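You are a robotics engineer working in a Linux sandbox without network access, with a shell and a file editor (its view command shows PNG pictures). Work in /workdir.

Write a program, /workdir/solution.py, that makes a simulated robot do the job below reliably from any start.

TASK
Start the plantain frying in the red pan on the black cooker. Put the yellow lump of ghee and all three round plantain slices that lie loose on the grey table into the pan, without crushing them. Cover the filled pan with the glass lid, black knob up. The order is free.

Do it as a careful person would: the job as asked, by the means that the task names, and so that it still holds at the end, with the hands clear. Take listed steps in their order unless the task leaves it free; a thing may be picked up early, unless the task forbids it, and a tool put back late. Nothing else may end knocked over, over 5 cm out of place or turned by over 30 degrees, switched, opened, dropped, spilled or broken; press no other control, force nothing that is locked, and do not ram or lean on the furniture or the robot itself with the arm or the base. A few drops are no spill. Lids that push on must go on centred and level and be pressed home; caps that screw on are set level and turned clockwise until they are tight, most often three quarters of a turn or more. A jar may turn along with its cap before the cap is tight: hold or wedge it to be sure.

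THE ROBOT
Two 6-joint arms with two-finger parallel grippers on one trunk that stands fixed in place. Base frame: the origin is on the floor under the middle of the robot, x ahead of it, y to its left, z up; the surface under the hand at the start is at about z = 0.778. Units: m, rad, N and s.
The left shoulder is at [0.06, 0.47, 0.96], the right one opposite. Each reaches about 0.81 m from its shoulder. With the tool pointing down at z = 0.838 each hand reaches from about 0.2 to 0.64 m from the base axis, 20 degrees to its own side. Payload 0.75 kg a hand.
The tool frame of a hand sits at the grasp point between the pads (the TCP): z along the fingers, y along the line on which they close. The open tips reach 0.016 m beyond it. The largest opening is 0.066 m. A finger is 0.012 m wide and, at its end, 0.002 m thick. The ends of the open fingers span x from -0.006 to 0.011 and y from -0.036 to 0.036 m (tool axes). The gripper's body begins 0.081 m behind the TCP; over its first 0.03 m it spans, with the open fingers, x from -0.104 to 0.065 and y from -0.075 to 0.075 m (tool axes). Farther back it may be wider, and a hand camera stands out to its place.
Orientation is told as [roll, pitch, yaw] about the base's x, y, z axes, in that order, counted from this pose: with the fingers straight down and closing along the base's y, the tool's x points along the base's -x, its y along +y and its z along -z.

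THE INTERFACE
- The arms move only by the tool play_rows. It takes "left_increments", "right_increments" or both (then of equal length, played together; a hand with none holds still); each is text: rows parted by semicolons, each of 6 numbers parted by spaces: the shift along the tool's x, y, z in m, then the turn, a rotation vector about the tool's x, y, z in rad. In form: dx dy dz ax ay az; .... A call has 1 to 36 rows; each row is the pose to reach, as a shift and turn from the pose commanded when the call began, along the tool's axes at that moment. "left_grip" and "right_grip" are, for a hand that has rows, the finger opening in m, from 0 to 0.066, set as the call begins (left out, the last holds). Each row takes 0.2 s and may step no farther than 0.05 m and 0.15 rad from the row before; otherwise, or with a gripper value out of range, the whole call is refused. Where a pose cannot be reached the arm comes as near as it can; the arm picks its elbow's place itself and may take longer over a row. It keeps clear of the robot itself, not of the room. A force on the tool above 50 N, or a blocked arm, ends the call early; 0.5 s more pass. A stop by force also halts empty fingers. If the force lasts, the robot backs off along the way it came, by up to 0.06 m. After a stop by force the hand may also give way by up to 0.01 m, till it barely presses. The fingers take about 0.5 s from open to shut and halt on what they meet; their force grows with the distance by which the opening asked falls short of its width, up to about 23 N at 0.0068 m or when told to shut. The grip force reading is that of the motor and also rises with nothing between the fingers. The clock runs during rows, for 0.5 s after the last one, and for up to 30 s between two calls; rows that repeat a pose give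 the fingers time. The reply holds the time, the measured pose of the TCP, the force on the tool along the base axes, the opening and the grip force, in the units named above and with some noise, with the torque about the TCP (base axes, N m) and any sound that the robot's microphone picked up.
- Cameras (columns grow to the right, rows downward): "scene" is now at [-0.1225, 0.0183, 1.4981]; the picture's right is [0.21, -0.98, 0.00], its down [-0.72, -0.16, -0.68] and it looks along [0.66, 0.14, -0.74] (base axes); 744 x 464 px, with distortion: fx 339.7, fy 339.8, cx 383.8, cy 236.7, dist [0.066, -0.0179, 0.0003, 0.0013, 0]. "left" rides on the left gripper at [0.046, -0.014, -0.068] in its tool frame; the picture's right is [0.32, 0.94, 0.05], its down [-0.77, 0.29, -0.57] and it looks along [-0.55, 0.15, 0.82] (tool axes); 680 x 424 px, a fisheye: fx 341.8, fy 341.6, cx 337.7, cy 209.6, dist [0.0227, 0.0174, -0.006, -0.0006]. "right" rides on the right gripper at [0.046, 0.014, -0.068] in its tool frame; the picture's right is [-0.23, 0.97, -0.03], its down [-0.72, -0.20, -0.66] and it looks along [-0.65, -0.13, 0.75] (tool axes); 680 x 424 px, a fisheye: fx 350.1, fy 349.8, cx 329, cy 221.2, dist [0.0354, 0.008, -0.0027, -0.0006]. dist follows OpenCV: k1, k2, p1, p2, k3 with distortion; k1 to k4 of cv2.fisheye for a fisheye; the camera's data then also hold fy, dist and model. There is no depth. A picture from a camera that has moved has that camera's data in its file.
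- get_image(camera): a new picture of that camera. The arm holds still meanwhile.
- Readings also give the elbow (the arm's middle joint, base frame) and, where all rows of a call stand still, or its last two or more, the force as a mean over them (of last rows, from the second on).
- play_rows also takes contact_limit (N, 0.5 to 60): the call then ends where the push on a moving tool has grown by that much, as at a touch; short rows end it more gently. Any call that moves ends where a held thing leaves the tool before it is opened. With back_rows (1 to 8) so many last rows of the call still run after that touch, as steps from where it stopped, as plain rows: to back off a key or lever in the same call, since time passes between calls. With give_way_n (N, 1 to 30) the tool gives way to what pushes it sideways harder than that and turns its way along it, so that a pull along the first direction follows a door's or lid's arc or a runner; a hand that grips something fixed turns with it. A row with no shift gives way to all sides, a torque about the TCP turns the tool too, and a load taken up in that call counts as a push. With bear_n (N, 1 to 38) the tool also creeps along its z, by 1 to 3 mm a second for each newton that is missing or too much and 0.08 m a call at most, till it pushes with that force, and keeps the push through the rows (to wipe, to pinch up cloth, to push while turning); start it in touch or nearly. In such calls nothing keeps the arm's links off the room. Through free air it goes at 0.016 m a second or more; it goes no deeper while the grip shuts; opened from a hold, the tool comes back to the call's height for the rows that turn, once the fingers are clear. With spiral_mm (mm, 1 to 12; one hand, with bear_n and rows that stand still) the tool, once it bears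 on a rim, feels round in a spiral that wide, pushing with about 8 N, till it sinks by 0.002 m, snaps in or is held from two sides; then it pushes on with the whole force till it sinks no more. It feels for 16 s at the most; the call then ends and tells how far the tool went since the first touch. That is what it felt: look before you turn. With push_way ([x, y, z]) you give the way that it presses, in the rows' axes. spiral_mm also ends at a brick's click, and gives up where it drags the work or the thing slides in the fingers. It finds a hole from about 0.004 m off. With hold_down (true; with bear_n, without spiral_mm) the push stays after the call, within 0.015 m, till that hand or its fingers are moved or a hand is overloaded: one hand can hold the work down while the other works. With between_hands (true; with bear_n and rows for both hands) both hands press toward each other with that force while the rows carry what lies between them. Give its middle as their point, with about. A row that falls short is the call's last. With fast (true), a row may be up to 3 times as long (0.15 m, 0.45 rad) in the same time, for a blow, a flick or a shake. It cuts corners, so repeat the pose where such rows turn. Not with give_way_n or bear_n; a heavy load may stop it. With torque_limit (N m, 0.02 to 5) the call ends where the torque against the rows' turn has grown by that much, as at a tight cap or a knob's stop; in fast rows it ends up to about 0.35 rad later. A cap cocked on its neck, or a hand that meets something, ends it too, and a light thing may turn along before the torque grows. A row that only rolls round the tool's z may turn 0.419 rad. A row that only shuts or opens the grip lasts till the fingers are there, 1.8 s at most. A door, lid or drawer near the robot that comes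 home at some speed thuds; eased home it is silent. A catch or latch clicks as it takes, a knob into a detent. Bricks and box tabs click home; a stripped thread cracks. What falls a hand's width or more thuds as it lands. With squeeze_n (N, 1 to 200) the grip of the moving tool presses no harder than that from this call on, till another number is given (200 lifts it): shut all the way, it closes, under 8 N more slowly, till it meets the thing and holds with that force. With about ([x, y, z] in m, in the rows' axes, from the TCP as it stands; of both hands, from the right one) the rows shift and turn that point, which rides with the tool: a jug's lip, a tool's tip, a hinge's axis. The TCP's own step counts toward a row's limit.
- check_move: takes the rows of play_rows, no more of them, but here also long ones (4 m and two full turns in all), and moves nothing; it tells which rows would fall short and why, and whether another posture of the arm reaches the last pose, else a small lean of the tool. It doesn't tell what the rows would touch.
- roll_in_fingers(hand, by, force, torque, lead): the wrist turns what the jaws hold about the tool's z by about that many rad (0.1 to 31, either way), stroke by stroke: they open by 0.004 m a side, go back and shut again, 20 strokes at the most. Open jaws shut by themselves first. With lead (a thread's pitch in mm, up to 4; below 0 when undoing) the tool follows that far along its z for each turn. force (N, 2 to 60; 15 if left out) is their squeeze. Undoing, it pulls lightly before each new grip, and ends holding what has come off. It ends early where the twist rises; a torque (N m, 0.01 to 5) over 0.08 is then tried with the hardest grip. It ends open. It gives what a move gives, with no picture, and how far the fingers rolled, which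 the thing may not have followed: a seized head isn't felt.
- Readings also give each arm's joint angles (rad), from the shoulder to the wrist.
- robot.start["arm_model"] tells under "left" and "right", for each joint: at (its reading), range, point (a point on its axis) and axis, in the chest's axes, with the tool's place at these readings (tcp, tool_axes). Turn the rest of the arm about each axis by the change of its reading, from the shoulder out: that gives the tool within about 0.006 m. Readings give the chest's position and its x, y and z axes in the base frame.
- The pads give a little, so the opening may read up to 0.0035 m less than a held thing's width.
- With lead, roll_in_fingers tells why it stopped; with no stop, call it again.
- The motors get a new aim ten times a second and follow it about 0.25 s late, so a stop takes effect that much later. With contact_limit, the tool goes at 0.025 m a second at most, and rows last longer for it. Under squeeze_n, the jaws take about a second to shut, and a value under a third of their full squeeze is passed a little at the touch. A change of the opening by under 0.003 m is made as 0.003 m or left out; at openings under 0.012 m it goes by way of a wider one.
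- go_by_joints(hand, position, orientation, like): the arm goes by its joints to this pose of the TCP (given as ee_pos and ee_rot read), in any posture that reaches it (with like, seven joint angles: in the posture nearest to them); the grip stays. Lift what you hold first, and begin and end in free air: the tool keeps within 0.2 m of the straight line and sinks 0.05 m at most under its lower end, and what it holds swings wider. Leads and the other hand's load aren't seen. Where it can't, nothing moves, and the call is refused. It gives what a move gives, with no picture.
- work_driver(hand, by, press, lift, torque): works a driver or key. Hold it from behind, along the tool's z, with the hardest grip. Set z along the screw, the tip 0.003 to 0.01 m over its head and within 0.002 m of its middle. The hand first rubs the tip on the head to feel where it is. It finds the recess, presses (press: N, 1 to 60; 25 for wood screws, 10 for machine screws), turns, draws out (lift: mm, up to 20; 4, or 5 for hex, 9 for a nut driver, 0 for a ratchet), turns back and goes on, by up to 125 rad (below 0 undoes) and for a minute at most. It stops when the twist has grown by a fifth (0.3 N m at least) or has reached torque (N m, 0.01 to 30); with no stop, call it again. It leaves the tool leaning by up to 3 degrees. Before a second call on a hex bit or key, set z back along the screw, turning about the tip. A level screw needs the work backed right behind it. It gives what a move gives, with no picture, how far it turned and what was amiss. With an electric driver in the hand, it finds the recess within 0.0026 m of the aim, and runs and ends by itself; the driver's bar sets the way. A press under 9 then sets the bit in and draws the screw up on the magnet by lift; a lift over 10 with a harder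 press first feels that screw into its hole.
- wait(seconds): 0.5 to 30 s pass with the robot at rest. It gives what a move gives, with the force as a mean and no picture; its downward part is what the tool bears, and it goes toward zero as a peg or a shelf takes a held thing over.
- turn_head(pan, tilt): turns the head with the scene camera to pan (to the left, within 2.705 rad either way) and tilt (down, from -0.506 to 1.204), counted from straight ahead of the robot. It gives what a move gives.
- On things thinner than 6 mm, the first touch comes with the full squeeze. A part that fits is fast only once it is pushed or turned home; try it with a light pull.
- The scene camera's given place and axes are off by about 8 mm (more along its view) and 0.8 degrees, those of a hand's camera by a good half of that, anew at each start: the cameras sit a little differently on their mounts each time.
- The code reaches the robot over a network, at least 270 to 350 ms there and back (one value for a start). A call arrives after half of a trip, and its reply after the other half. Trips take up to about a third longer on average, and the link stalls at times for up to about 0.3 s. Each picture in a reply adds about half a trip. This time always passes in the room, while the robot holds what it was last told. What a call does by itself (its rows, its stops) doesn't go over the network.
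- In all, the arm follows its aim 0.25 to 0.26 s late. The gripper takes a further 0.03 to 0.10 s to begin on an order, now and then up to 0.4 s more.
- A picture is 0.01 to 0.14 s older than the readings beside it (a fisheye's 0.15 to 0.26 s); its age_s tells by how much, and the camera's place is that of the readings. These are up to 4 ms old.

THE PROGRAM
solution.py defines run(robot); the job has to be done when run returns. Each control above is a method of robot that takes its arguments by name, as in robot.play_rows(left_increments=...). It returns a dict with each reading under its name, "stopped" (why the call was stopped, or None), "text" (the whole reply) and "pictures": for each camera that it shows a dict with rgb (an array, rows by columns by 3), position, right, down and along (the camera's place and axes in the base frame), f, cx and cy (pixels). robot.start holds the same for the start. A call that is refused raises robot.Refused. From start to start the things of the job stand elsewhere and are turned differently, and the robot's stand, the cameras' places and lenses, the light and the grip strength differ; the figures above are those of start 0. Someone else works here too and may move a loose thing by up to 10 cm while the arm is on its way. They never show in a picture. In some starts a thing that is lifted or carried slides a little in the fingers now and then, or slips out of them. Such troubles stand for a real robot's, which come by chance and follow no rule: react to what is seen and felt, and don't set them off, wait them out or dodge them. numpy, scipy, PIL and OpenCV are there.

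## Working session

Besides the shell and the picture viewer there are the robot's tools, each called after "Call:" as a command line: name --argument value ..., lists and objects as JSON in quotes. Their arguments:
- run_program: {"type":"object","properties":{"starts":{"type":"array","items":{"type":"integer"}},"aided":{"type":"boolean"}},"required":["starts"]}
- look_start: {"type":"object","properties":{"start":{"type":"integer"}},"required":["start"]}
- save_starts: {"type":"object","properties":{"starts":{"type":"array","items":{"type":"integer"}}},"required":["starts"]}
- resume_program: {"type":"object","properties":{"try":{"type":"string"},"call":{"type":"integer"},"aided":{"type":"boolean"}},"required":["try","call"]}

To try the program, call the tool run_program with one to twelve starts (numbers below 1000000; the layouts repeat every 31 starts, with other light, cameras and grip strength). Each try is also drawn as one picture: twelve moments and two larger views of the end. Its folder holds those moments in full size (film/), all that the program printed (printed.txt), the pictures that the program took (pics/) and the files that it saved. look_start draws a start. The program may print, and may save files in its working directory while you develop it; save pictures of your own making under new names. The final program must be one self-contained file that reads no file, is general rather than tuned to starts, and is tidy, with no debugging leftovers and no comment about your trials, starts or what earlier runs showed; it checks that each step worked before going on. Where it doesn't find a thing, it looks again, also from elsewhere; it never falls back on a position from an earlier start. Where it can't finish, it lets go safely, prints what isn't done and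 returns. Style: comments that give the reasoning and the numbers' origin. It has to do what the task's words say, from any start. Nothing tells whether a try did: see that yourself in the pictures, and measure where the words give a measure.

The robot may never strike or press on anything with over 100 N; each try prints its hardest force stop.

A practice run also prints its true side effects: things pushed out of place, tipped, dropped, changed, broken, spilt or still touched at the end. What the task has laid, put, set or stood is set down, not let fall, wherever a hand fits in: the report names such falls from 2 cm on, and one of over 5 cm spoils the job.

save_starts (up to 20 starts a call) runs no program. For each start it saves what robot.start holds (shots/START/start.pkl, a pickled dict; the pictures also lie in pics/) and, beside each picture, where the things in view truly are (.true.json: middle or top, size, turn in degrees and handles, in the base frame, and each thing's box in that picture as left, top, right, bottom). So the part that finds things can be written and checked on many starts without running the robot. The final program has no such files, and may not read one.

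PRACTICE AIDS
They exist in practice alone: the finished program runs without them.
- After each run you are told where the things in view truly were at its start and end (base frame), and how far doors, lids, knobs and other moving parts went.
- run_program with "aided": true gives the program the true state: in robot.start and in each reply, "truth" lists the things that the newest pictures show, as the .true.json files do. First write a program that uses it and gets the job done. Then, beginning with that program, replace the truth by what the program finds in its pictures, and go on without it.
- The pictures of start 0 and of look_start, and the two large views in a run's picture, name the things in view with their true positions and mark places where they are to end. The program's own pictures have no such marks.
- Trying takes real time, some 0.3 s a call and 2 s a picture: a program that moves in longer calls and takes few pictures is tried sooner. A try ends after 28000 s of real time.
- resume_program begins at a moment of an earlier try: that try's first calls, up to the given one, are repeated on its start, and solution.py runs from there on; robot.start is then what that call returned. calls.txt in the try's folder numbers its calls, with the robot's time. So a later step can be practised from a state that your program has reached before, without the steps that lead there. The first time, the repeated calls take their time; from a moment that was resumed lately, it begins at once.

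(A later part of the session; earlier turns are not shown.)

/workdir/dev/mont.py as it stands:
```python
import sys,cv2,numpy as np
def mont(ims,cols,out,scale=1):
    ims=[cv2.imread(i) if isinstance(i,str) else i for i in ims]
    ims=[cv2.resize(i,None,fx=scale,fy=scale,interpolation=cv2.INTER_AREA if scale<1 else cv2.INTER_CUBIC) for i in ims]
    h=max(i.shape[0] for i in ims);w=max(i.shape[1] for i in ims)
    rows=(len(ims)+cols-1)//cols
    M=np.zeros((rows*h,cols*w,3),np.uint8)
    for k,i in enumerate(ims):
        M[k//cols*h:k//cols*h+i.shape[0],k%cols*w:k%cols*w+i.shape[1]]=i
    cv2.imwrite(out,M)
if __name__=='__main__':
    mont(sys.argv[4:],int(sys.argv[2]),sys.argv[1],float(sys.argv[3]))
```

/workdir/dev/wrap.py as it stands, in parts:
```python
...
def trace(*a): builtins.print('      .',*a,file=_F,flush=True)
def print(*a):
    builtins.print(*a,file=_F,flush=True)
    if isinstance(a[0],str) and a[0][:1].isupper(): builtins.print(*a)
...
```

View /workdir/dev/m1.png

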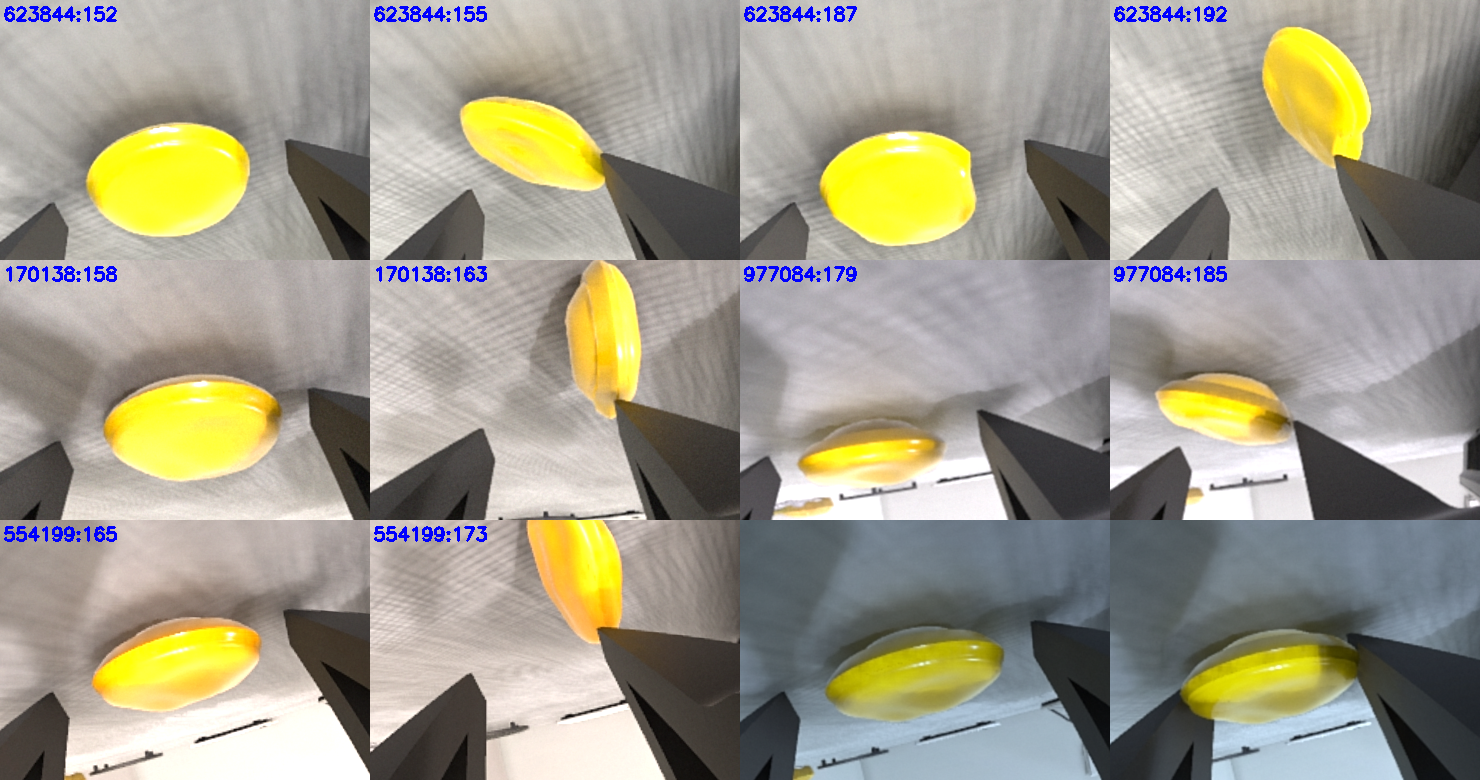

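```bash
cd /workdir && cat > dev/g2.py <<'E'
import sys,re,pickle,numpy as np,cv2
sys.path.insert(0,'/workdir/dev')
from mont import mont
ims=[]
for run in sys.argv[1:]:
    d='/workdir/runs/'+run.replace('_','_start');t=open(d+'/trace.txt').read();L=pickle.load(open(d+'/log.pkl','rb'))
    for blk in t.split('plan swing')[1:]:
        m=re.search(r'eased[^\n]*\n  \[pic \d+ call (\d+)',blk)
        if not m or 'ghee True' not in blk: continue
        i=int(m.group(1));z0=L[i-1][2]['right_ee_pos'][2];o='';pics=[L[i][2]['pictures']['right']['rgb']]
        for n,k,r in L[i+1:i+30]:
            if n=='get_image':
                if k['camera']=='right':pics.append(r['pictures']['right']['rgb'])
                continue
            if k.get('right_grip',0)>.044: break
            o+=' %s%.1f/%.1f@%.0f'%('[%.1f,%s]'%(k['right_grip']*1e3,k['squeeze_n']) if 'right_grip' in k else '',r['right_gripper_width']*1e3,r['right_grasp_force'],1e3*(r['right_ee_pos'][2]-z0))
            if r['right_ee_pos'][2]-z0>.05: break
        print(run,re.search(r'  width (\S+)',blk).group(1),'MISS'*('missed a piece' in blk or 'slipped away' in blk),o)
        for p in pics[1:3]:
            im=p[50:240,200:500,::-1];im=np.clip(im*(150/np.median(im)),0,255).astype(np.uint8);cv2.putText(im,run,(3,20),0,.6,(255,0,0),2);ims.append(im)
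mont(ims,6,'/workdir/dev/m1.png',.82)
E
python dev/g2.py 029_12 029_26 029_4 029_7 029_78 029_9 027_107 027_18 027_25 027_26 027_27 027_29 027_30 027_65 027_90
```

```text
029_12 0.0427 MISS  [35.2,1.8]60.8/1.7@0 47.8/1.8@0 [35.2,3.2]39.8/1.2@0 36.1/0.1@7 36.1/0.1@17
029_12 0.0411   [33.3,1.8]64.1/2.9@0 64.0/2.5@0 [33.3,3.2]63.8/2.5@0 63.8/2.8@0 [33.3,4.5]59.2/3.1@0 44.2/0.0@1 [33.3,4.5]32.8/0.9@1 32.6/0.6@18 32.6/0.3@106
029_26 0.0425   [34.1,1.8]63.6/1.3@-0 60.2/2.4@-0 [34.1,3.2]59.8/2.0@-0 46.9/0.0@0 [34.1,4.5]37.1/2.4@-0 34.2/0.1@9 34.2/1.2@9 34.2/0.5@39 34.2/0.6@126
029_4 0.0418   [34.3,1.8]33.5/0.2@-0 33.5/0.0@17 33.5/0.4@103
029_7 0.0427   [34.2,1.8]33.6/1.1@1 33.5/0.6@13 33.5/0.6@39 33.5/0.4@128
029_78 0.0485   [38.4,1.8]37.4/1.7@0 36.7/0.3@11 36.7/0.4@41 36.7/0.4@125
029_9 0.0423   [34.8,1.8]51.5/1.3@0 47.9/1.6@0 [34.8,3.2]39.8/1.4@0 34.7/0.7@13 34.7/0.4@39 34.7/0.0@133
027_107 0.0366 MISS  [29.1,1.8]27.4/1.0@1 27.4/0.6@1 30.4/0.1@8 27.4/0.0@40 30.1/0.6@128
027_107 0.0319   [24.4,1.8]49.5/1.4@-0 45.8/1.5@0 [24.4,3.2]32.7/1.7@0 23.5/2.8@0 [24.4,4.5]22.8/1.2@0 22.8/0.7@8 22.5/0.9@36 22.5/1.2@126
027_18 0.0432   [35.3,1.8]64.0/2.4@0 63.6/2.1@0 [35.3,3.2]61.8/2.4@-0 61.6/2.5@0 [35.3,4.5]52.8/0.5@0 33.8/1.6@1 [35.3,4.5]33.6/0.3@0 33.6/0.0@19 33.6/0.4@108
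027_25 0.0426   [34.3,1.8]33.0/0.4@0 33.0/0.2@15 33.0/0.8@103
027_26 0.0413   [33.8,1.8]63.4/1.3@0 63.4/1.1@0 [33.8,3.2]46.4/0.1@3 32.1/1.3@1 [33.8,4.5]32.0/0.1@1 32.0/0.5@19 32.0/0.5@105
027_27 0.0417   [34.2,1.8]33.6/0.1@0 33.3/0.2@15 33.3/0.3@103
027_29 0.0413   [33.6,1.8]33.1/0.6@-0 32.9/0.8@19 32.9/0.2@107
027_30 0.0423   [34.1,1.8]33.3/0.6@-2 33.3/0.1@13 33.3/0.3@99
027_65 0.0428   [35.3,1.8]35.2/0.5@-3 35.2/0.2@5 35.2/0.9@36 35.2/0.3@121
027_90 0.0444   [33.5,1.8]33.4/0.3@-0 33.2/0.4@8 33.2/0.1@39 33.2/0.4@127
```

View /workdir/dev/m1.png

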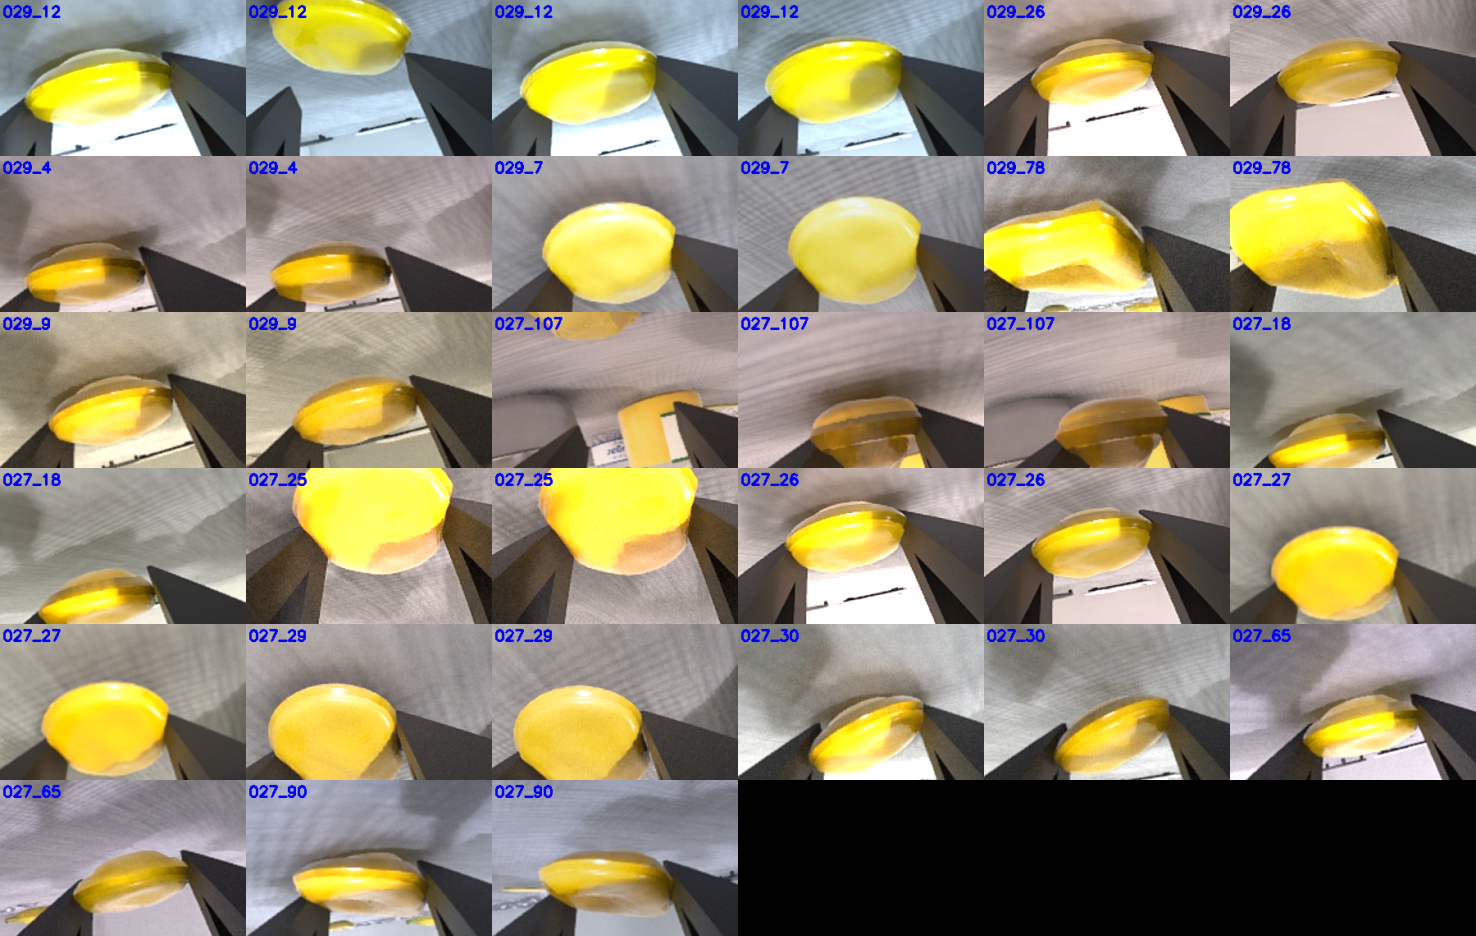

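```bash
cd /workdir && cmp solution.py dev/final_031.py && echo same && wc -l src/*.py
```

```text
same
  115 src/10_head.py
  327 src/20_view.py
  140 src/30_map.py
  210 src/40_arm.py
  263 src/45_kitchen.py
  664 src/50_job.py
 1719 total
[585560, 328301, 830836, 157187, 544745, 170138, 554199, 14430, 26940, 895038, 977084, 623844] [1, 11, 5, 17, 13, 10, 12, 15, 1, 6, 26, 0]
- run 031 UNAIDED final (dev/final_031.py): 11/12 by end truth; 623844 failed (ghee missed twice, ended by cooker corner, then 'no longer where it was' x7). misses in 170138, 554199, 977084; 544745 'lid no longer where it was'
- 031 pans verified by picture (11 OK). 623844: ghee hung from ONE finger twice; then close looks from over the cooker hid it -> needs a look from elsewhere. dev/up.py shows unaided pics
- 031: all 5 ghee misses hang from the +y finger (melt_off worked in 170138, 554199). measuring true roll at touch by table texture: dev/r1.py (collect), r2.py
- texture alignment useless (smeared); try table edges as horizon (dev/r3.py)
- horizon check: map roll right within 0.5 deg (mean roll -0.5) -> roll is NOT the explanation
```

```bash
cd /workdir && cat src/50_job.py
```

```text
# ---------------------------------------------------------------- the job

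class Job:
    OVER = 0.04         # the last approach comes straight down from this height

    def __init__(self, robot):
        self.robot, self.reading = robot, robot.start
        self.left, self.right = Arm(self, "left"), Arm(self, "right")
        self.map = Kitchen({"left": self.left, "right": self.right})
        for hand in ("left", "right"):
            self.view_of(hand, robot.start)
        self.ghee_yellow = 0.55             # deeper yellow is ghee; set anew once all are seen
        self.held = None                    # the food in the right hand
        self.patience = 20                  # each survey and each mishap with the food uses some up
        self.laid = self.lost = 0           # pieces seen to arrive in the pan, and slipped away

    # Looking.

    def view_of(self, camera, reply):
        view = View(camera, reply["pictures"][camera], self.reading)
        self.map.place(view)
        if camera != "scene":
            self.map.note_fingertips(view)
            view.mask_fingers()
        return view

    def look(self, camera):
        return self.view_of(camera, self.robot.get_image(camera=camera))

    def look_twice(self):
        return self.look("scene"), self.look("right")

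    def look_at(self, arm, target, distance, swing=0.0, lean=0.0):
        """Picture a target just clear of the fingertips, with the hand at a safe height."""
        sight = unit(np.array([-0.36, 0.0, 1.0]))
        for turned, more in itertools.product((swing, 0.0), np.arange(0.0, 1.2, 0.03)):
            axes = attitude(arm.azimuth(target) + turned, lean + more)
            for farther in np.arange(0.0, 0.3, 0.01):
                tip = target - axes @ (arm.lens + (distance + farther) * sight - TIP)
                if tip[2] > self.high(arm) - 0.03:
                    break
            if arm.reaches(tip - axes @ TIP, axes, 0.015):
                self.travel(arm, tip, axes)
                return self.look(arm.hand)
        raise Trouble(f"the {arm.hand} hand can't be pointed at {np.round(target, 2)}")

    def close_looks(self, arm, target, axes):
        """Pictures of a thing from just short of the pose in which it is to be taken, where the
        arm errs alike, then from farther off. Beyond a lean of 0.65 rad, things hide each other."""
        for nearest, wanted in ((0.16, min(np.arcsin(-axes[2, 0]), 0.65)), (0.23, 0.3)):
            lean, distance = combinations(np.arange(0.0, 1.0, 0.025), np.arange(nearest, 0.3, 0.01))
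            poses = attitude(np.arctan2(-axes[0, 1], axes[1, 1]), lean)
            tips = target + poses @ (TIP - arm.lens) - distance[:, None] * (poses @ arm.sight)
            costs = 8 * abs(lean - wanted) + 30 * distance
            best = self.easiest(arm, tips, poses, costs, OPEN, self.map.table)
            print('  close look lean %.2f distance %.2f'%(lean[best],distance[best])) #dbg
            self.travel(arm, tips[best], poses[best])
            yield self.look(arm.hand)

    # Moving about.

    def high(self, arm):
        """The height for travel: 4 cm over the pan's handles, even for a hand that trails its
        command by 4 cm. The left hand allows for the lid, be it in the hand or on the pan."""
        handles = self.map.table + COOKER_HEIGHT + PAN_DEPTH * Kitchen.PAN_PROFILE[-1, 1]
        return handles + 0.08 + (arm is self.left) * (KNOB_HEIGHT - 0.02)

    def rise(self, arm, pace=1.0):
        """Straight up to that height; the first part by the shoulder, at any reach."""
        if arm.tip[2] < self.high(arm) - 0.07:
            arm.swing_up(0.09, min(pace, 0.5))
        tip, axes = arm.pose()
        if tip[2] < self.high(arm) - 0.045:
            arm.move(flat(tip) + self.high(arm) * UP, axes, pace)

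    def travel(self, arm, tip, axes, pace=1.0):
        """Up, across over everything, and down."""
        self.rise(arm, pace)
        if tip[2] < self.high(arm):
            arm.move(flat(tip) + self.high(arm) * UP, axes, pace)
        arm.move(tip, axes, pace)

    def park(self, arm):
        """High in front of its own shoulder, where the hand hides nothing from the head."""
        self.rise(arm)
        arm.move(arm.shoulder * [1, 0.94, 1] + [0.25, 0, 0.24], attitude(0.0, 0.1))
        arm.resync()

    def back_off(self):
        """The cooker's corner can hook into a finger's lattice. So after a bump beside it the
        hand leaves sideways before it rises, and keeps farther off from then on."""
        world, arm = self.map, self.right
        if arm.tip[2] < world.level("cooker") and world.beside_cooker(arm.tip) < 0.1:
            world.berth += 0.003
            arm.nudge(0.012 * heading(arm.azimuth(arm.tip) - np.pi / 2))

    def let_go(self, arm):
        """Open the fingers; what they still hold is first put back where it last rested."""
        if arm.rest and arm.opening > 0.02:
            tip, axes = arm.rest
            if apart(arm.tip, tip) > 0.1:
                self.travel(arm, tip + self.OVER * UP, axes, 0.6)
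            elif np.linalg.norm(arm.tip - tip) > 0.015:
                arm.move(tip + self.OVER * UP, axes, 0.3)
            arm.descend(tip)
            arm.swing_up(0.015)                 # or the opening tips sink onto it and drag it
        arm.rest = None
        arm.grip(OPEN)

    def easiest(self, arm, tips, axes, costs, opening, floor, but=None, needed=0.0):
        """Index of the pose that best trades its cost against room round the hand."""
        positions = tips - axes @ TIP
        usable = np.flatnonzero(arm.reaches(positions - arm.wrist_error(), axes, 0.002))
        if not len(usable):
            raise Trouble(f"{np.round(tips[0], 2)} is out of the {arm.hand} arm's reach")
        costs = costs + 1.2 * np.maximum(1.05 - arm.bend(positions, axes), 0)
        balls = arm.body(opening)
        fingers = balls[:, 2] > -0.05
        best, least = None, np.inf
        for batch in np.array_split(usable[costs[usable].argsort()], len(usable) // 400 + 1):
            if costs[batch[0]] > least:
                break
            points = positions[batch, None] + balls[:, :3] @ axes[batch].transpose(0, 2, 1)
            # 2 cm is ample. The fingers' place and the hand's height are known better than the
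            # rest, so their room counts more; and the fingers may go right down.
            beside = (self.map.clearance(points, but) - balls[:, 3]) * (1 + 0.5 * fingers)
            above = 2 * (points[..., 2] - floor - balls[:, 3]) + fingers
            rooms = np.minimum(beside, above).min(axis=1)
            shares = np.clip(rooms / 0.02, 1e-6, 1)
            totals = np.where(rooms > needed, costs[batch] + 3 * (1 - shares) ** 2 / shares ** 0.5,
                              np.inf)
            if totals.min() < least:
                best, least = batch[totals.argmin()], totals.min()
                room=beside[totals.argmin()].min(),above[totals.argmin()].min() #dbg
        if best is None:
            raise Trouble(f"the {arm.hand} hand has no room at {np.round(tips[0], 2)}")
        print('  easiest cost %.2f room %.4f %.4f'%(least,*room)) #dbg
        return best

    # The survey.

    def survey_cooker(self):
        for arm in (self.left, self.right):
            self.park(arm)
            self.look(arm.hand)
        for pan, tilt in ((0.0, 0.8), (-0.25, 0.7), (0.25, 0.9)):
            self.reading = self.robot.turn_head(pan=pan, tilt=tilt)
            view = self.look("scene")
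            if self.map.note_pan(view, 0.03) and self.map.find_cooker(view):
                break
        else:
            view = self.look_at(self.right, AHEAD + self.map.table * UP, 0.4)
            if not (self.map.note_pan(view, 0.05) and self.map.find_cooker(view)):
                raise Trouble("the pan and the cooker were not found")
        self.map.note_cooker(view, 0.01)
        self.map.solve()

    def look_into_pan(self):
        """Map the pan and its filling. Ghee that still clings to a finger goes in first."""
        world, arm = self.map, self.right
        arm.grip(OPEN)
        for dips in range(4):
            view = self.look_at(arm, world.where(world.pan) - 0.02 * UP, 0.27)
            if not find_clinging(view):
                break
            self.melt_off(find_clinging(view))
        else:
            raise Trouble("food clings to a finger")
        self.laid += dips > 0
        world.note_pan(view, 0.05)
        world.solve()
        world.place(view)
        world.note_cooker(view, 0.015)
        world.solve()
        world.note_filling(view)

    def missing(self):
        """How many pieces are not in the pan; one that slipped away may have fallen into it."""
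        inside = np.clip(len(self.map.filling), self.laid, self.laid + self.lost)
        return max(PIECES - int(inside), 0)

    def survey_food(self):
        """Map the food that is not in the pan; a piece counts once the hand has seen it twice."""
        world, arm = self.map, self.right
        world.food = []
        self.look_into_pan()
        self.park(arm)
        view = self.look("scene")
        world.note_pan(view, 0.006)
        world.note_food(view, 0.0)
        world.solve()
        wanted = self.missing()
        # What the head doesn't see lies behind the cooker or the pan, so the hand looks there.
        corner = flat(world.where(world.cooker)) + world.table * UP
        places = [corner + [x, y, 0] for x, y in ((0.07, 0.02), (0.07, 0.16), (-0.1, -0.03))]
        tried, found = [], []
        while len(found) < wanted and places:
            target = places.pop(0)
            for swing, lean in ((0.0, 0.0), (0.8, 0.3)):
                view = self.look_at(arm, target, 0.3, swing, lean)
                world.note_food(view, 0.04)
                world.solve()
                world.place(view)
                world.note_cooker(view, 0.01)
                world.solve()
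            near = [food for food in world.food
                    if apart(world.where(food.landmark), arm.shoulder) < 0.9]
            found = [food for food in near if len(food.yellows) > 1]
            for food in [food for food in near if food not in found + tried][:len(tried) < 4]:
                tried.append(food)
                places.insert(0, world.where(food.landmark))
        found.sort(key=lambda food: apart(world.where(food.landmark), corner))
        world.food = found[:wanted]
        self.lost = min(self.lost, PIECES - self.laid - len(world.food))
        if len(world.food) == PIECES:
            self.ghee_yellow = np.mean(sorted(np.median(food.yellows) for food in world.food)[-2:])
        report(self,'survey') #dbg

    # The food.

    def is_ghee(self, food):
        return np.median(food.yellows) > self.ghee_yellow

    def plan_reach(self, food, height, shorts, asides, cost):
        """Tool axes, and the fingertips' offset from the point under the food. Where reach or
        room is scarce, the tips may stay short of the food's middle or beside it."""
        arm, centre = self.right, self.map.where(food.landmark)
        floor = self.map.level(food.support)
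        swings = np.arange(-0.9, 1.3, 0.045)
        widths = np.ptp(attitude(arm.azimuth(centre) + swings, 0)[..., 1] @ food.shape.outline.T, 1)
        i, lean, short, aside = combinations(range(len(swings)), np.arange(0.0, 1.0, 0.025),
                                             shorts, asides)
        axes = attitude(arm.azimuth(centre) + swings[i], lean)
        across = axes[:, :, 1]
        # The tips' lower corners are to rest on the surface. Leaning fingers cross the food's
        # middle height behind their tips, so these go that much ahead.
        offsets = ((0.008 * np.sin(lean) - 0.002 - short)[:, None] * np.cross(across, UP)
                   + (height + TIP_HALF_WIDTH * np.sin(lean))[:, None] * UP
                   + aside[:, None] * across)
        costs = lean + 0.7 * abs(swings[i]) + cost(short, aside, widths[i])
        best = self.easiest(arm, flat(centre) + floor * UP + offsets, axes, costs, OPEN, floor,
                            but=food, needed=0.009)
        print('  plan swing %.2f lean %.2f short %.3f aside %.3f width %.3f'%(swings[i[best]],lean[best],short[best],aside[best],widths[i[best]])) #dbg
        return axes[best], offsets[best]

    def plan_grasp(self, food):
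        def cost(short, aside, width):
            tight = np.maximum(1 - ((OPEN - width) / 2 - abs(aside)) / 0.01, 0)     # 1 cm is ample
            return ((short / 0.006) ** 2 + abs(aside) / 0.015 + 2 * tight ** 2
                    + self.is_ghee(food) * (width - width.min()) / 0.007)   # its narrow way

        # The tips' leading corners pass the food's middle as long as they are under 7 mm short.
        return self.plan_reach(food, 0.0, np.arange(5) * 0.002, np.arange(-2, 3) * 0.0035, cost)

    def plan_drag(self, food):
        """One open finger is to come down on the food; near its edge, a slice would slip away."""
        if food.support == "cooker":
            raise Trouble("a piece of food lies too near the pan")
        return self.plan_reach(food, 0.01, np.arange(11) * 0.002, [-OPEN / 2, OPEN / 2],
                               lambda short, aside, width: (8 * short / food.shape.long) ** 2)

    def sees_in_hand(self, food):
        """Whether the hand's camera sees yellow all over the food's place between the fingers."""
        view = self.look("right")
        position, axes = view.true_tool
        spots = position + (food.seat + level_grid(np.zeros(3), 0.009, 0.003)) @ axes.T
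        seen = view.sees(spots)
        share = (view.sample(yellowness(view), spots)[seen] > 0.085).sum() / max(seen.sum(), 1)
        print('  holds: share %.2f opening %.4f'%(share,self.right.opening)) #dbg
        return share > 0.5

    def aim(self, food, offset):
        return flat(self.map.spot(food)) + self.map.level(food.support) * UP + offset

    def hover(self, food, axes, offset):
        """See that a piece is still there and go over it; gives its width between the fingers."""
        world, arm = self.map, self.right
        for view in self.close_looks(arm, world.spot(food), axes):
            blob = world.note_food(view, 0.02, discover=False).get(food)
            if blob:
                break
        else:
            raise Trouble("a piece of food is no longer where it was")
        world.solve()
        report(self,'hover') #dbg
        # Measured square to the line of sight, the piece's thickness doesn't add to its width.
        sight, rays = world.spot(food) - view.origin, blob.outline - view.origin
        width = np.ptp(rays @ axes[:, 1] / (rays @ sight)) * (sight @ sight)
        print('  width %.4f ghee %s'%(width,self.is_ghee(food))) #dbg
        height = self.OVER + PAN_DEPTH * (food.support == "cooker")
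        arm.move(self.aim(food, offset) + height * UP, axes, 0.5)
        return width

    def feel_for_table(self, food, offset):
        """The ghee is a low dome that only tips right at the table can hold. So they feel for
< truncated lines 296-364 >
        self.look('right') #dbg

    def lift(self):
        """Raise the food slowly by a finger's breadth, and see that it has come along."""
        arm, floor = self.right, self.map.level(self.held.support)
        for _ in range(3):
            # A nipped slice pushes back with 2 N. One that doesn't is narrower than it looked.
            if not self.is_ghee(self.held) and self.reading["right_grasp_force"] < 1.4:
                arm.grip(arm.opening - 0.004, 2.2)
            if arm.tip[2] < floor + 0.018:
                arm.swing_up(0.03, 0.2)
        if not self.sees_in_hand(self.held):
            self.held = arm.rest = None
            arm.grip(OPEN)
            raise Trouble("the fingers missed a piece of food")

    def plan_laying(self, grasp, seat):
        """A free spot in the pan where the hand can keep the piece nearly level."""
        world, arm = self.map, self.right
        middle = flat(world.where(world.pan)) + world.level("pan") * UP
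        spots = np.concatenate([circle(middle, [0.022, 0.044])[::10].reshape(-1, 3), [middle]])
        index, swing, lean = combinations(range(len(spots)), np.arange(-0.6, 0.7, 0.2),
                                          np.arange(0.0, 0.92, 0.05))
        axes, spots = attitude(arm.azimuth(middle) + swing, lean), spots[index]
        tilt = np.arccos(np.minimum((axes @ grasp[2])[:, 2], 1))
        # Piece and fingertips stay just clear of the floor: pressed on it, they would drag the pan.
        tips = spots + (FOOD_MIDDLE + 0.005 + FOOD_RADIUS * np.sin(tilt))[:, None] * UP
        tips += axes @ (TIP - seat)
        tips[:, 2] = np.maximum(tips[:, 2], middle[2] + 0.008)
        # Spots on the near side are used first: later the hand would have to pass over them.
        costs = (2 * tilt + 0.5 * abs(swing) + 6 * (spots - middle) @ heading(arm.azimuth(middle))
                 - 20 * np.linalg.norm(spots - middle, axis=1))
        for offset in world.filling:
            gaps = np.linalg.norm((spots - middle - offset)[:, :2], axis=1)
            costs += 30 * np.maximum(1 - gaps / (2 * FOOD_RADIUS + 0.016), 0) ** 2
        best = self.easiest(arm, tips, axes, costs, min(arm.opening + 0.016, OPEN), middle[2])
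        print('  lay at',spots[best]-middle,'swing %.2f lean %.2f tilt %.2f'%(swing[best],lean[best],tilt[best])) #dbg
        return tips[best], axes[best]

    def lay(self):
        world, arm, food = self.map, self.right, self.held
        if arm.tip[2] < world.level(food.support) + 0.04:
            self.lift()
        self.rise(arm, 0.6)
        pan = None
        while pan != world.pan:                 # once more if the pan was moved meanwhile
            pan = world.pan
            tip, axes = self.plan_laying(food.grasp, food.seat)
            arm.move(flat(tip) + (self.high(arm) - 0.02) * UP, axes, 0.6)
            world.note_pan(self.look("scene"), 0.006)
            world.solve()
        arrived = self.sees_in_hand(food)
        # Even fingers that look empty open low over the pan, since ghee can cling to one.
        arm.move(tip + self.OVER * UP, axes, 0.6)
        if arrived:
            arm.descend(tip)
        print('  release at',arm.tip-tip,'b %.1f'%arm.bearing) #dbg
        laid, filled = self.laid, len(world.filling)
        self.held = arm.rest = None
        self.lost += 1                          # till it is seen in the pan
        arm.grip(arm.opening + 0.016)
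        self.rise(arm)
        self.look_into_pan()
        if self.laid == laid and not (arrived and len(world.filling) > filled):
            raise Trouble("a piece of food has slipped away")
        self.laid, self.lost = laid + 1, self.lost - 1

    def melt_off(self, side):
        """Rest the ghee that hangs from a finger on the hot pan's floor till it comes away."""
        arm = self.right
        tip, axes = self.plan_laying(arm.pose()[1], TIP + [0.0, side * OPEN / 2, 0.005])
        self.travel(arm, tip + self.OVER * UP, axes, 0.6)
        arm.descend(tip)
        self.reading = self.robot.wait(seconds=30)

    def fetch_next(self):
        world = self.map

        def order(food):
            # The hand's camera passes low over the places of nearer pieces, so those go first.
            # The ghee goes last: as it melts, foam and steam hide what is in the pan.
            return self.is_ghee(food), apart(world.where(food.landmark), self.right.shoulder)

        obstacle = Trouble("no more food is seen")
        for food in sorted(world.food, key=order):
            for plan, act in ((self.plan_grasp, self.pick), (self.plan_drag, self.drag)):
                try:
                    axes, offset = plan(food)
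                except Trouble as trouble:
                    obstacle = trouble
                else:
                    return act(food, axes, offset)
        self.patience -= 3                      # more looks are unlikely to change this
        raise obstacle

    def fill_pan(self):
        """Put the food in. If patience runs out, the map holds what is still seen outside."""
        bumped = False
        while self.missing():
            try:
                if bumped:
                    bumped = False
                    self.back_off()
                if self.held:
                    self.lay()
                    continue
                if not self.map.food:
                    self.patience -= 1
                    self.survey_food()
                if self.patience <= 0 or not self.missing():
                    return
                self.fetch_next()
            except Trouble as trouble:
                bumped = isinstance(trouble, Bump)
                self.patience -= 4 if bumped else 1
                if self.patience < -4:
                    raise
                print(f"Looking again: {trouble}.")
                if not self.held:
                    self.map.food = []

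    # The lid.

    def survey_lid(self):
        """Map the lid's knob; gives the way from it to the cord, if that lies on the lid."""
        world, arm = self.map, self.left
        scene = self.look("scene")
        world.note_pan(scene, 0.006)
        view = self.look_at(arm, world.where(world.pan), 0.27)      # ties this arm to the pan
        world.note_pan(view, 0.05)
        world.solve()
        middle = np.array([0.45, 0.3, world.table + KNOB_HEIGHT])   # of the table's left half
        hints = [knob for knob, _ in find_knobs(scene, middle, 0.42)
                 if apart(knob, arm.shoulder) < 0.75]
        world.knob = None
        for hint in sorted(hints, key=lambda knob: -knob[1]) + [middle, middle + [0, 0.2, 0]]:
            if world.note_knob(self.look_at(arm, hint, 0.25), hint, 0.0):
                world.note_knob(scene, world.where(world.knob), 0.05)
                return world.cord_side(scene)
        raise Trouble("the lid was not found")

    def plan_over_pan(self):
        """The most upright tool axes that reach the knob of a seated lid."""
        world, arm = self.map, self.left
        knob, leans = world.where(world.pan) + KNOB_HEIGHT * UP, np.arange(0.0, 0.75, 0.03)
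        axes = attitude(arm.azimuth(knob), leans)
        return axes[self.easiest(arm, knob + axes @ TIP, axes, leans, KNOB_WIDTH, world.table)]

    def plan_lid(self):
        """Tool axes at the knob and over the pan; both have one lean, to keep the lid level."""
        world, arm = self.map, self.left
        knob, over = world.where(world.knob), self.plan_over_pan()
        lean, swings = np.arccos(min(-over[2, 2], 1)), np.arange(-1.6, 1.7, 0.1)
        axes = attitude(arm.azimuth(knob) + swings, lean)
        # The wrist keeps to the table's side of the knob, away from the wall on the left.
        outside = np.maximum((knob + axes @ arm.wrist)[:, 1] - max(knob[1], arm.shoulder[1]), 0)
        # A hand that reaches the knob with more lean, too, has reach to spare for the lift.
        spare = arm.reaches(knob, attitude(arm.azimuth(knob) + swings, lean + 0.15))
        costs = abs(swings) + 30 * outside + 9 * ~spare
        best = self.easiest(arm, knob + axes @ TIP, axes, costs, OPEN, world.table)
        print('  lid lean %.2f swing %.2f'%(lean,swings[best])) #dbg
        return axes[best], over

    def holds_lid(self):
        return 0.7 < self.left.opening / KNOB_WIDTH < 1.3

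    def grip_knob(self, knob, axes):
        """Grip the knob from nearby; gives its place from the fingertips, in the tool's axes."""
        arm = self.left
        # The glass is 22 mm under the cap's middle; tips that touch it would drag the lid.
        goal = knob + axes @ [0.001, 0.0, 0.014 / -axes[2, 2]]
        arm.move(goal + self.OVER * UP, axes, 0.5)
        if arm.descend(goal) and (arm.tip - goal)[2] > 0.012:
            raise Bump("something stops the hand above the knob")
        arm.grip(0.0)
        print('  gripped knob',arm.tip-goal,arm.opening,'b %.1f'%arm.bearing);self.look('left') #dbg
        if not self.holds_lid():
            raise Trouble("the fingers missed the knob")
        tip, grasp = arm.rest = arm.pose()
        return (knob - tip) @ grasp * [1, 0, 1]

    def take_lid(self, wary):
        """Take the lid from the table; gives the tool's axes over the pan and the knob's seat."""
        world, arm = self.map, self.left
        cord = self.survey_lid()
        axes, over = self.plan_lid()
        knob = world.knob
        seen = any(world.note_knob(view, world.where(knob), 0.02)
                   for view in self.close_looks(arm, world.where(knob), axes))
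        if not seen or world.knob != knob:
            raise Trouble("the lid is no longer where it was")
        report(self,'lid hover') #dbg
        seat = self.grip_knob(world.where(knob), axes)
        if wary and not cord.any():             # an unseen cord would come from the cooker
            cord = unit(flat(world.where(world.pan) - world.where(knob)))
        if cord.any():                          # lifted where it lies, the lid would take it along
            tip, axes = arm.pose()
            arm.move(tip - 0.04 * cord + 0.035 * UP, axes, 0.3)
            print('  sidestep',arm.tip-tip) #dbg
        return over, seat

    def retake_lid(self):
        """Grip the lid on the pan. Black on black, the knob doesn't show; the band does."""
        world, arm, views = self.map, self.left, self.look_twice()
        knob = world.where(world.pan) + (KNOB_HEIGHT - 0.003) * UP
        knob += world.pan_shift(views) + flat(world.lid_offset(views))
        over = self.plan_over_pan()
        self.travel(arm, knob + self.OVER * UP, over)
        self.grip_knob(knob, over)

    def bring_lid(self, over, seat):
        """Carry the lid over the pan and lower it till it touches the rim."""
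        world, arm = self.map, self.left
        self.rise(arm, 0.4)
        scene, side = self.look_twice()
        world.note_pan(scene, 0.006)
        world.solve()
        world.place(side)
        world.note_bare_pan((scene, side))
        goal = world.where(world.pan) + KNOB_HEIGHT * UP - over @ seat
        self.travel(arm, goal + 0.06 * UP, over, 0.7)   # the laden arm sags by up to 4.5 cm
        offset = world.lid_offset(self.look_twice(), (arm.tip - goal)[2])
        goal = flat(arm.tip - offset) + goal[2] * UP
        if not self.holds_lid():
            raise Trouble("the lid has slipped away")
        if not arm.descend(goal, 0.025) or (arm.tip - goal)[2] > 0.022:
            raise Trouble("the lid doesn't meet the pan's rim")
        arm.rest = arm.pose()
        print('  lid touch',arm.tip-goal,'b %.1f'%arm.bearing) #dbg

    def seat_lid(self):
        """The lid's skirt drops into the pan only within 2 mm of its middle; elsewhere it rides
        on the rim, 3 mm higher. Shift it till it is seen where a seated lid is."""
        arm = self.left
        for _ in range(4):
            offset = self.map.lid_offset(self.look_twice())
            distance = np.linalg.norm(flat(offset))
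            if distance < 0.004 and offset[2] < 0.001:
                return
            if distance > 0.006:                # one edge hangs inside and would drag the pan along
                tip, axes = arm.pose()
                arm.move(tip + 0.045 * UP, axes, 0.2)
                print('  lifted',arm.tip-tip) #dbg
                arm.descend(tip - flat(offset), 0.02)
            elif offset[2] > 0.005:             # it stands on one edge; held loosely, it tips flat
                arm.grip(0.0, 3.0)
                arm.nudge(-offset[2] * UP, 0.1)
                arm.grip(0.0)
                print('  lifted loosened',arm.opening,'b %.1f'%arm.bearing) #dbg
            else:                               # the soft joints take up 1.5 mm of a slide
                arm.nudge(-(distance + 0.0015) * unit(flat(offset)) - 0.001 * UP)

    def cover(self):
        """Put the lid on the pan; tells whether it is seen to sit there with the hand gone."""
        world, arm = self.map, self.left
        # The right hand watches across the head's line of sight, from out of the left one's way.
        middle = world.where(world.pan) - 0.05 * UP
        world.note_pan(self.look_at(self.right, middle, 0.42, 0.45, 0.4), 0.05)
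        on_pan = False
        for attempt in range(6):
            # A lid within 1 cm covers the pan; if it is over 5 mm off, one more try is worth it.
            tolerance = 0.01 if on_pan else 0.005
            try:
                if on_pan:
                    self.retake_lid()
                else:
                    self.bring_lid(*self.take_lid(wary=attempt > 0))
                self.seat_lid()
            except Trouble as trouble:
                print(f"Looking again: {trouble}.")
            taken, kept = arm.rest is not None, self.holds_lid()
            self.let_go(arm)
            on_pan = taken and apart(arm.tip, world.where(world.pan)) < 0.06
            self.park(arm)
            if on_pan and kept:
                if np.linalg.norm(flat(world.lid_offset(self.look_twice()))) < tolerance:
                    return True
        return False

    def do(self):
        covered = False
        try:
            self.survey_cooker()
            self.fill_pan()
            # Food that is found nowhere has most likely fallen in unseen, so the lid goes on.
            covered = not (self.missing() and self.map.food) and self.cover()
            self.park(self.right)
        except Exception as trouble:            # whatever it is, the hands let go and get clear
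            print(f"Giving up: {trouble}.")
            for arm, step in itertools.product((self.left, self.right), (self.let_go, self.park)):
                with contextlib.suppress(Trouble, self.robot.Refused):
                    step(arm)
        if self.missing():
            print(f"Not done: {self.missing()} of the {PIECES} pieces were not seen in the pan.")
        if not covered:
            print("Not done: the pan is not covered.")


def run(robot):
    Job(robot).do()
```

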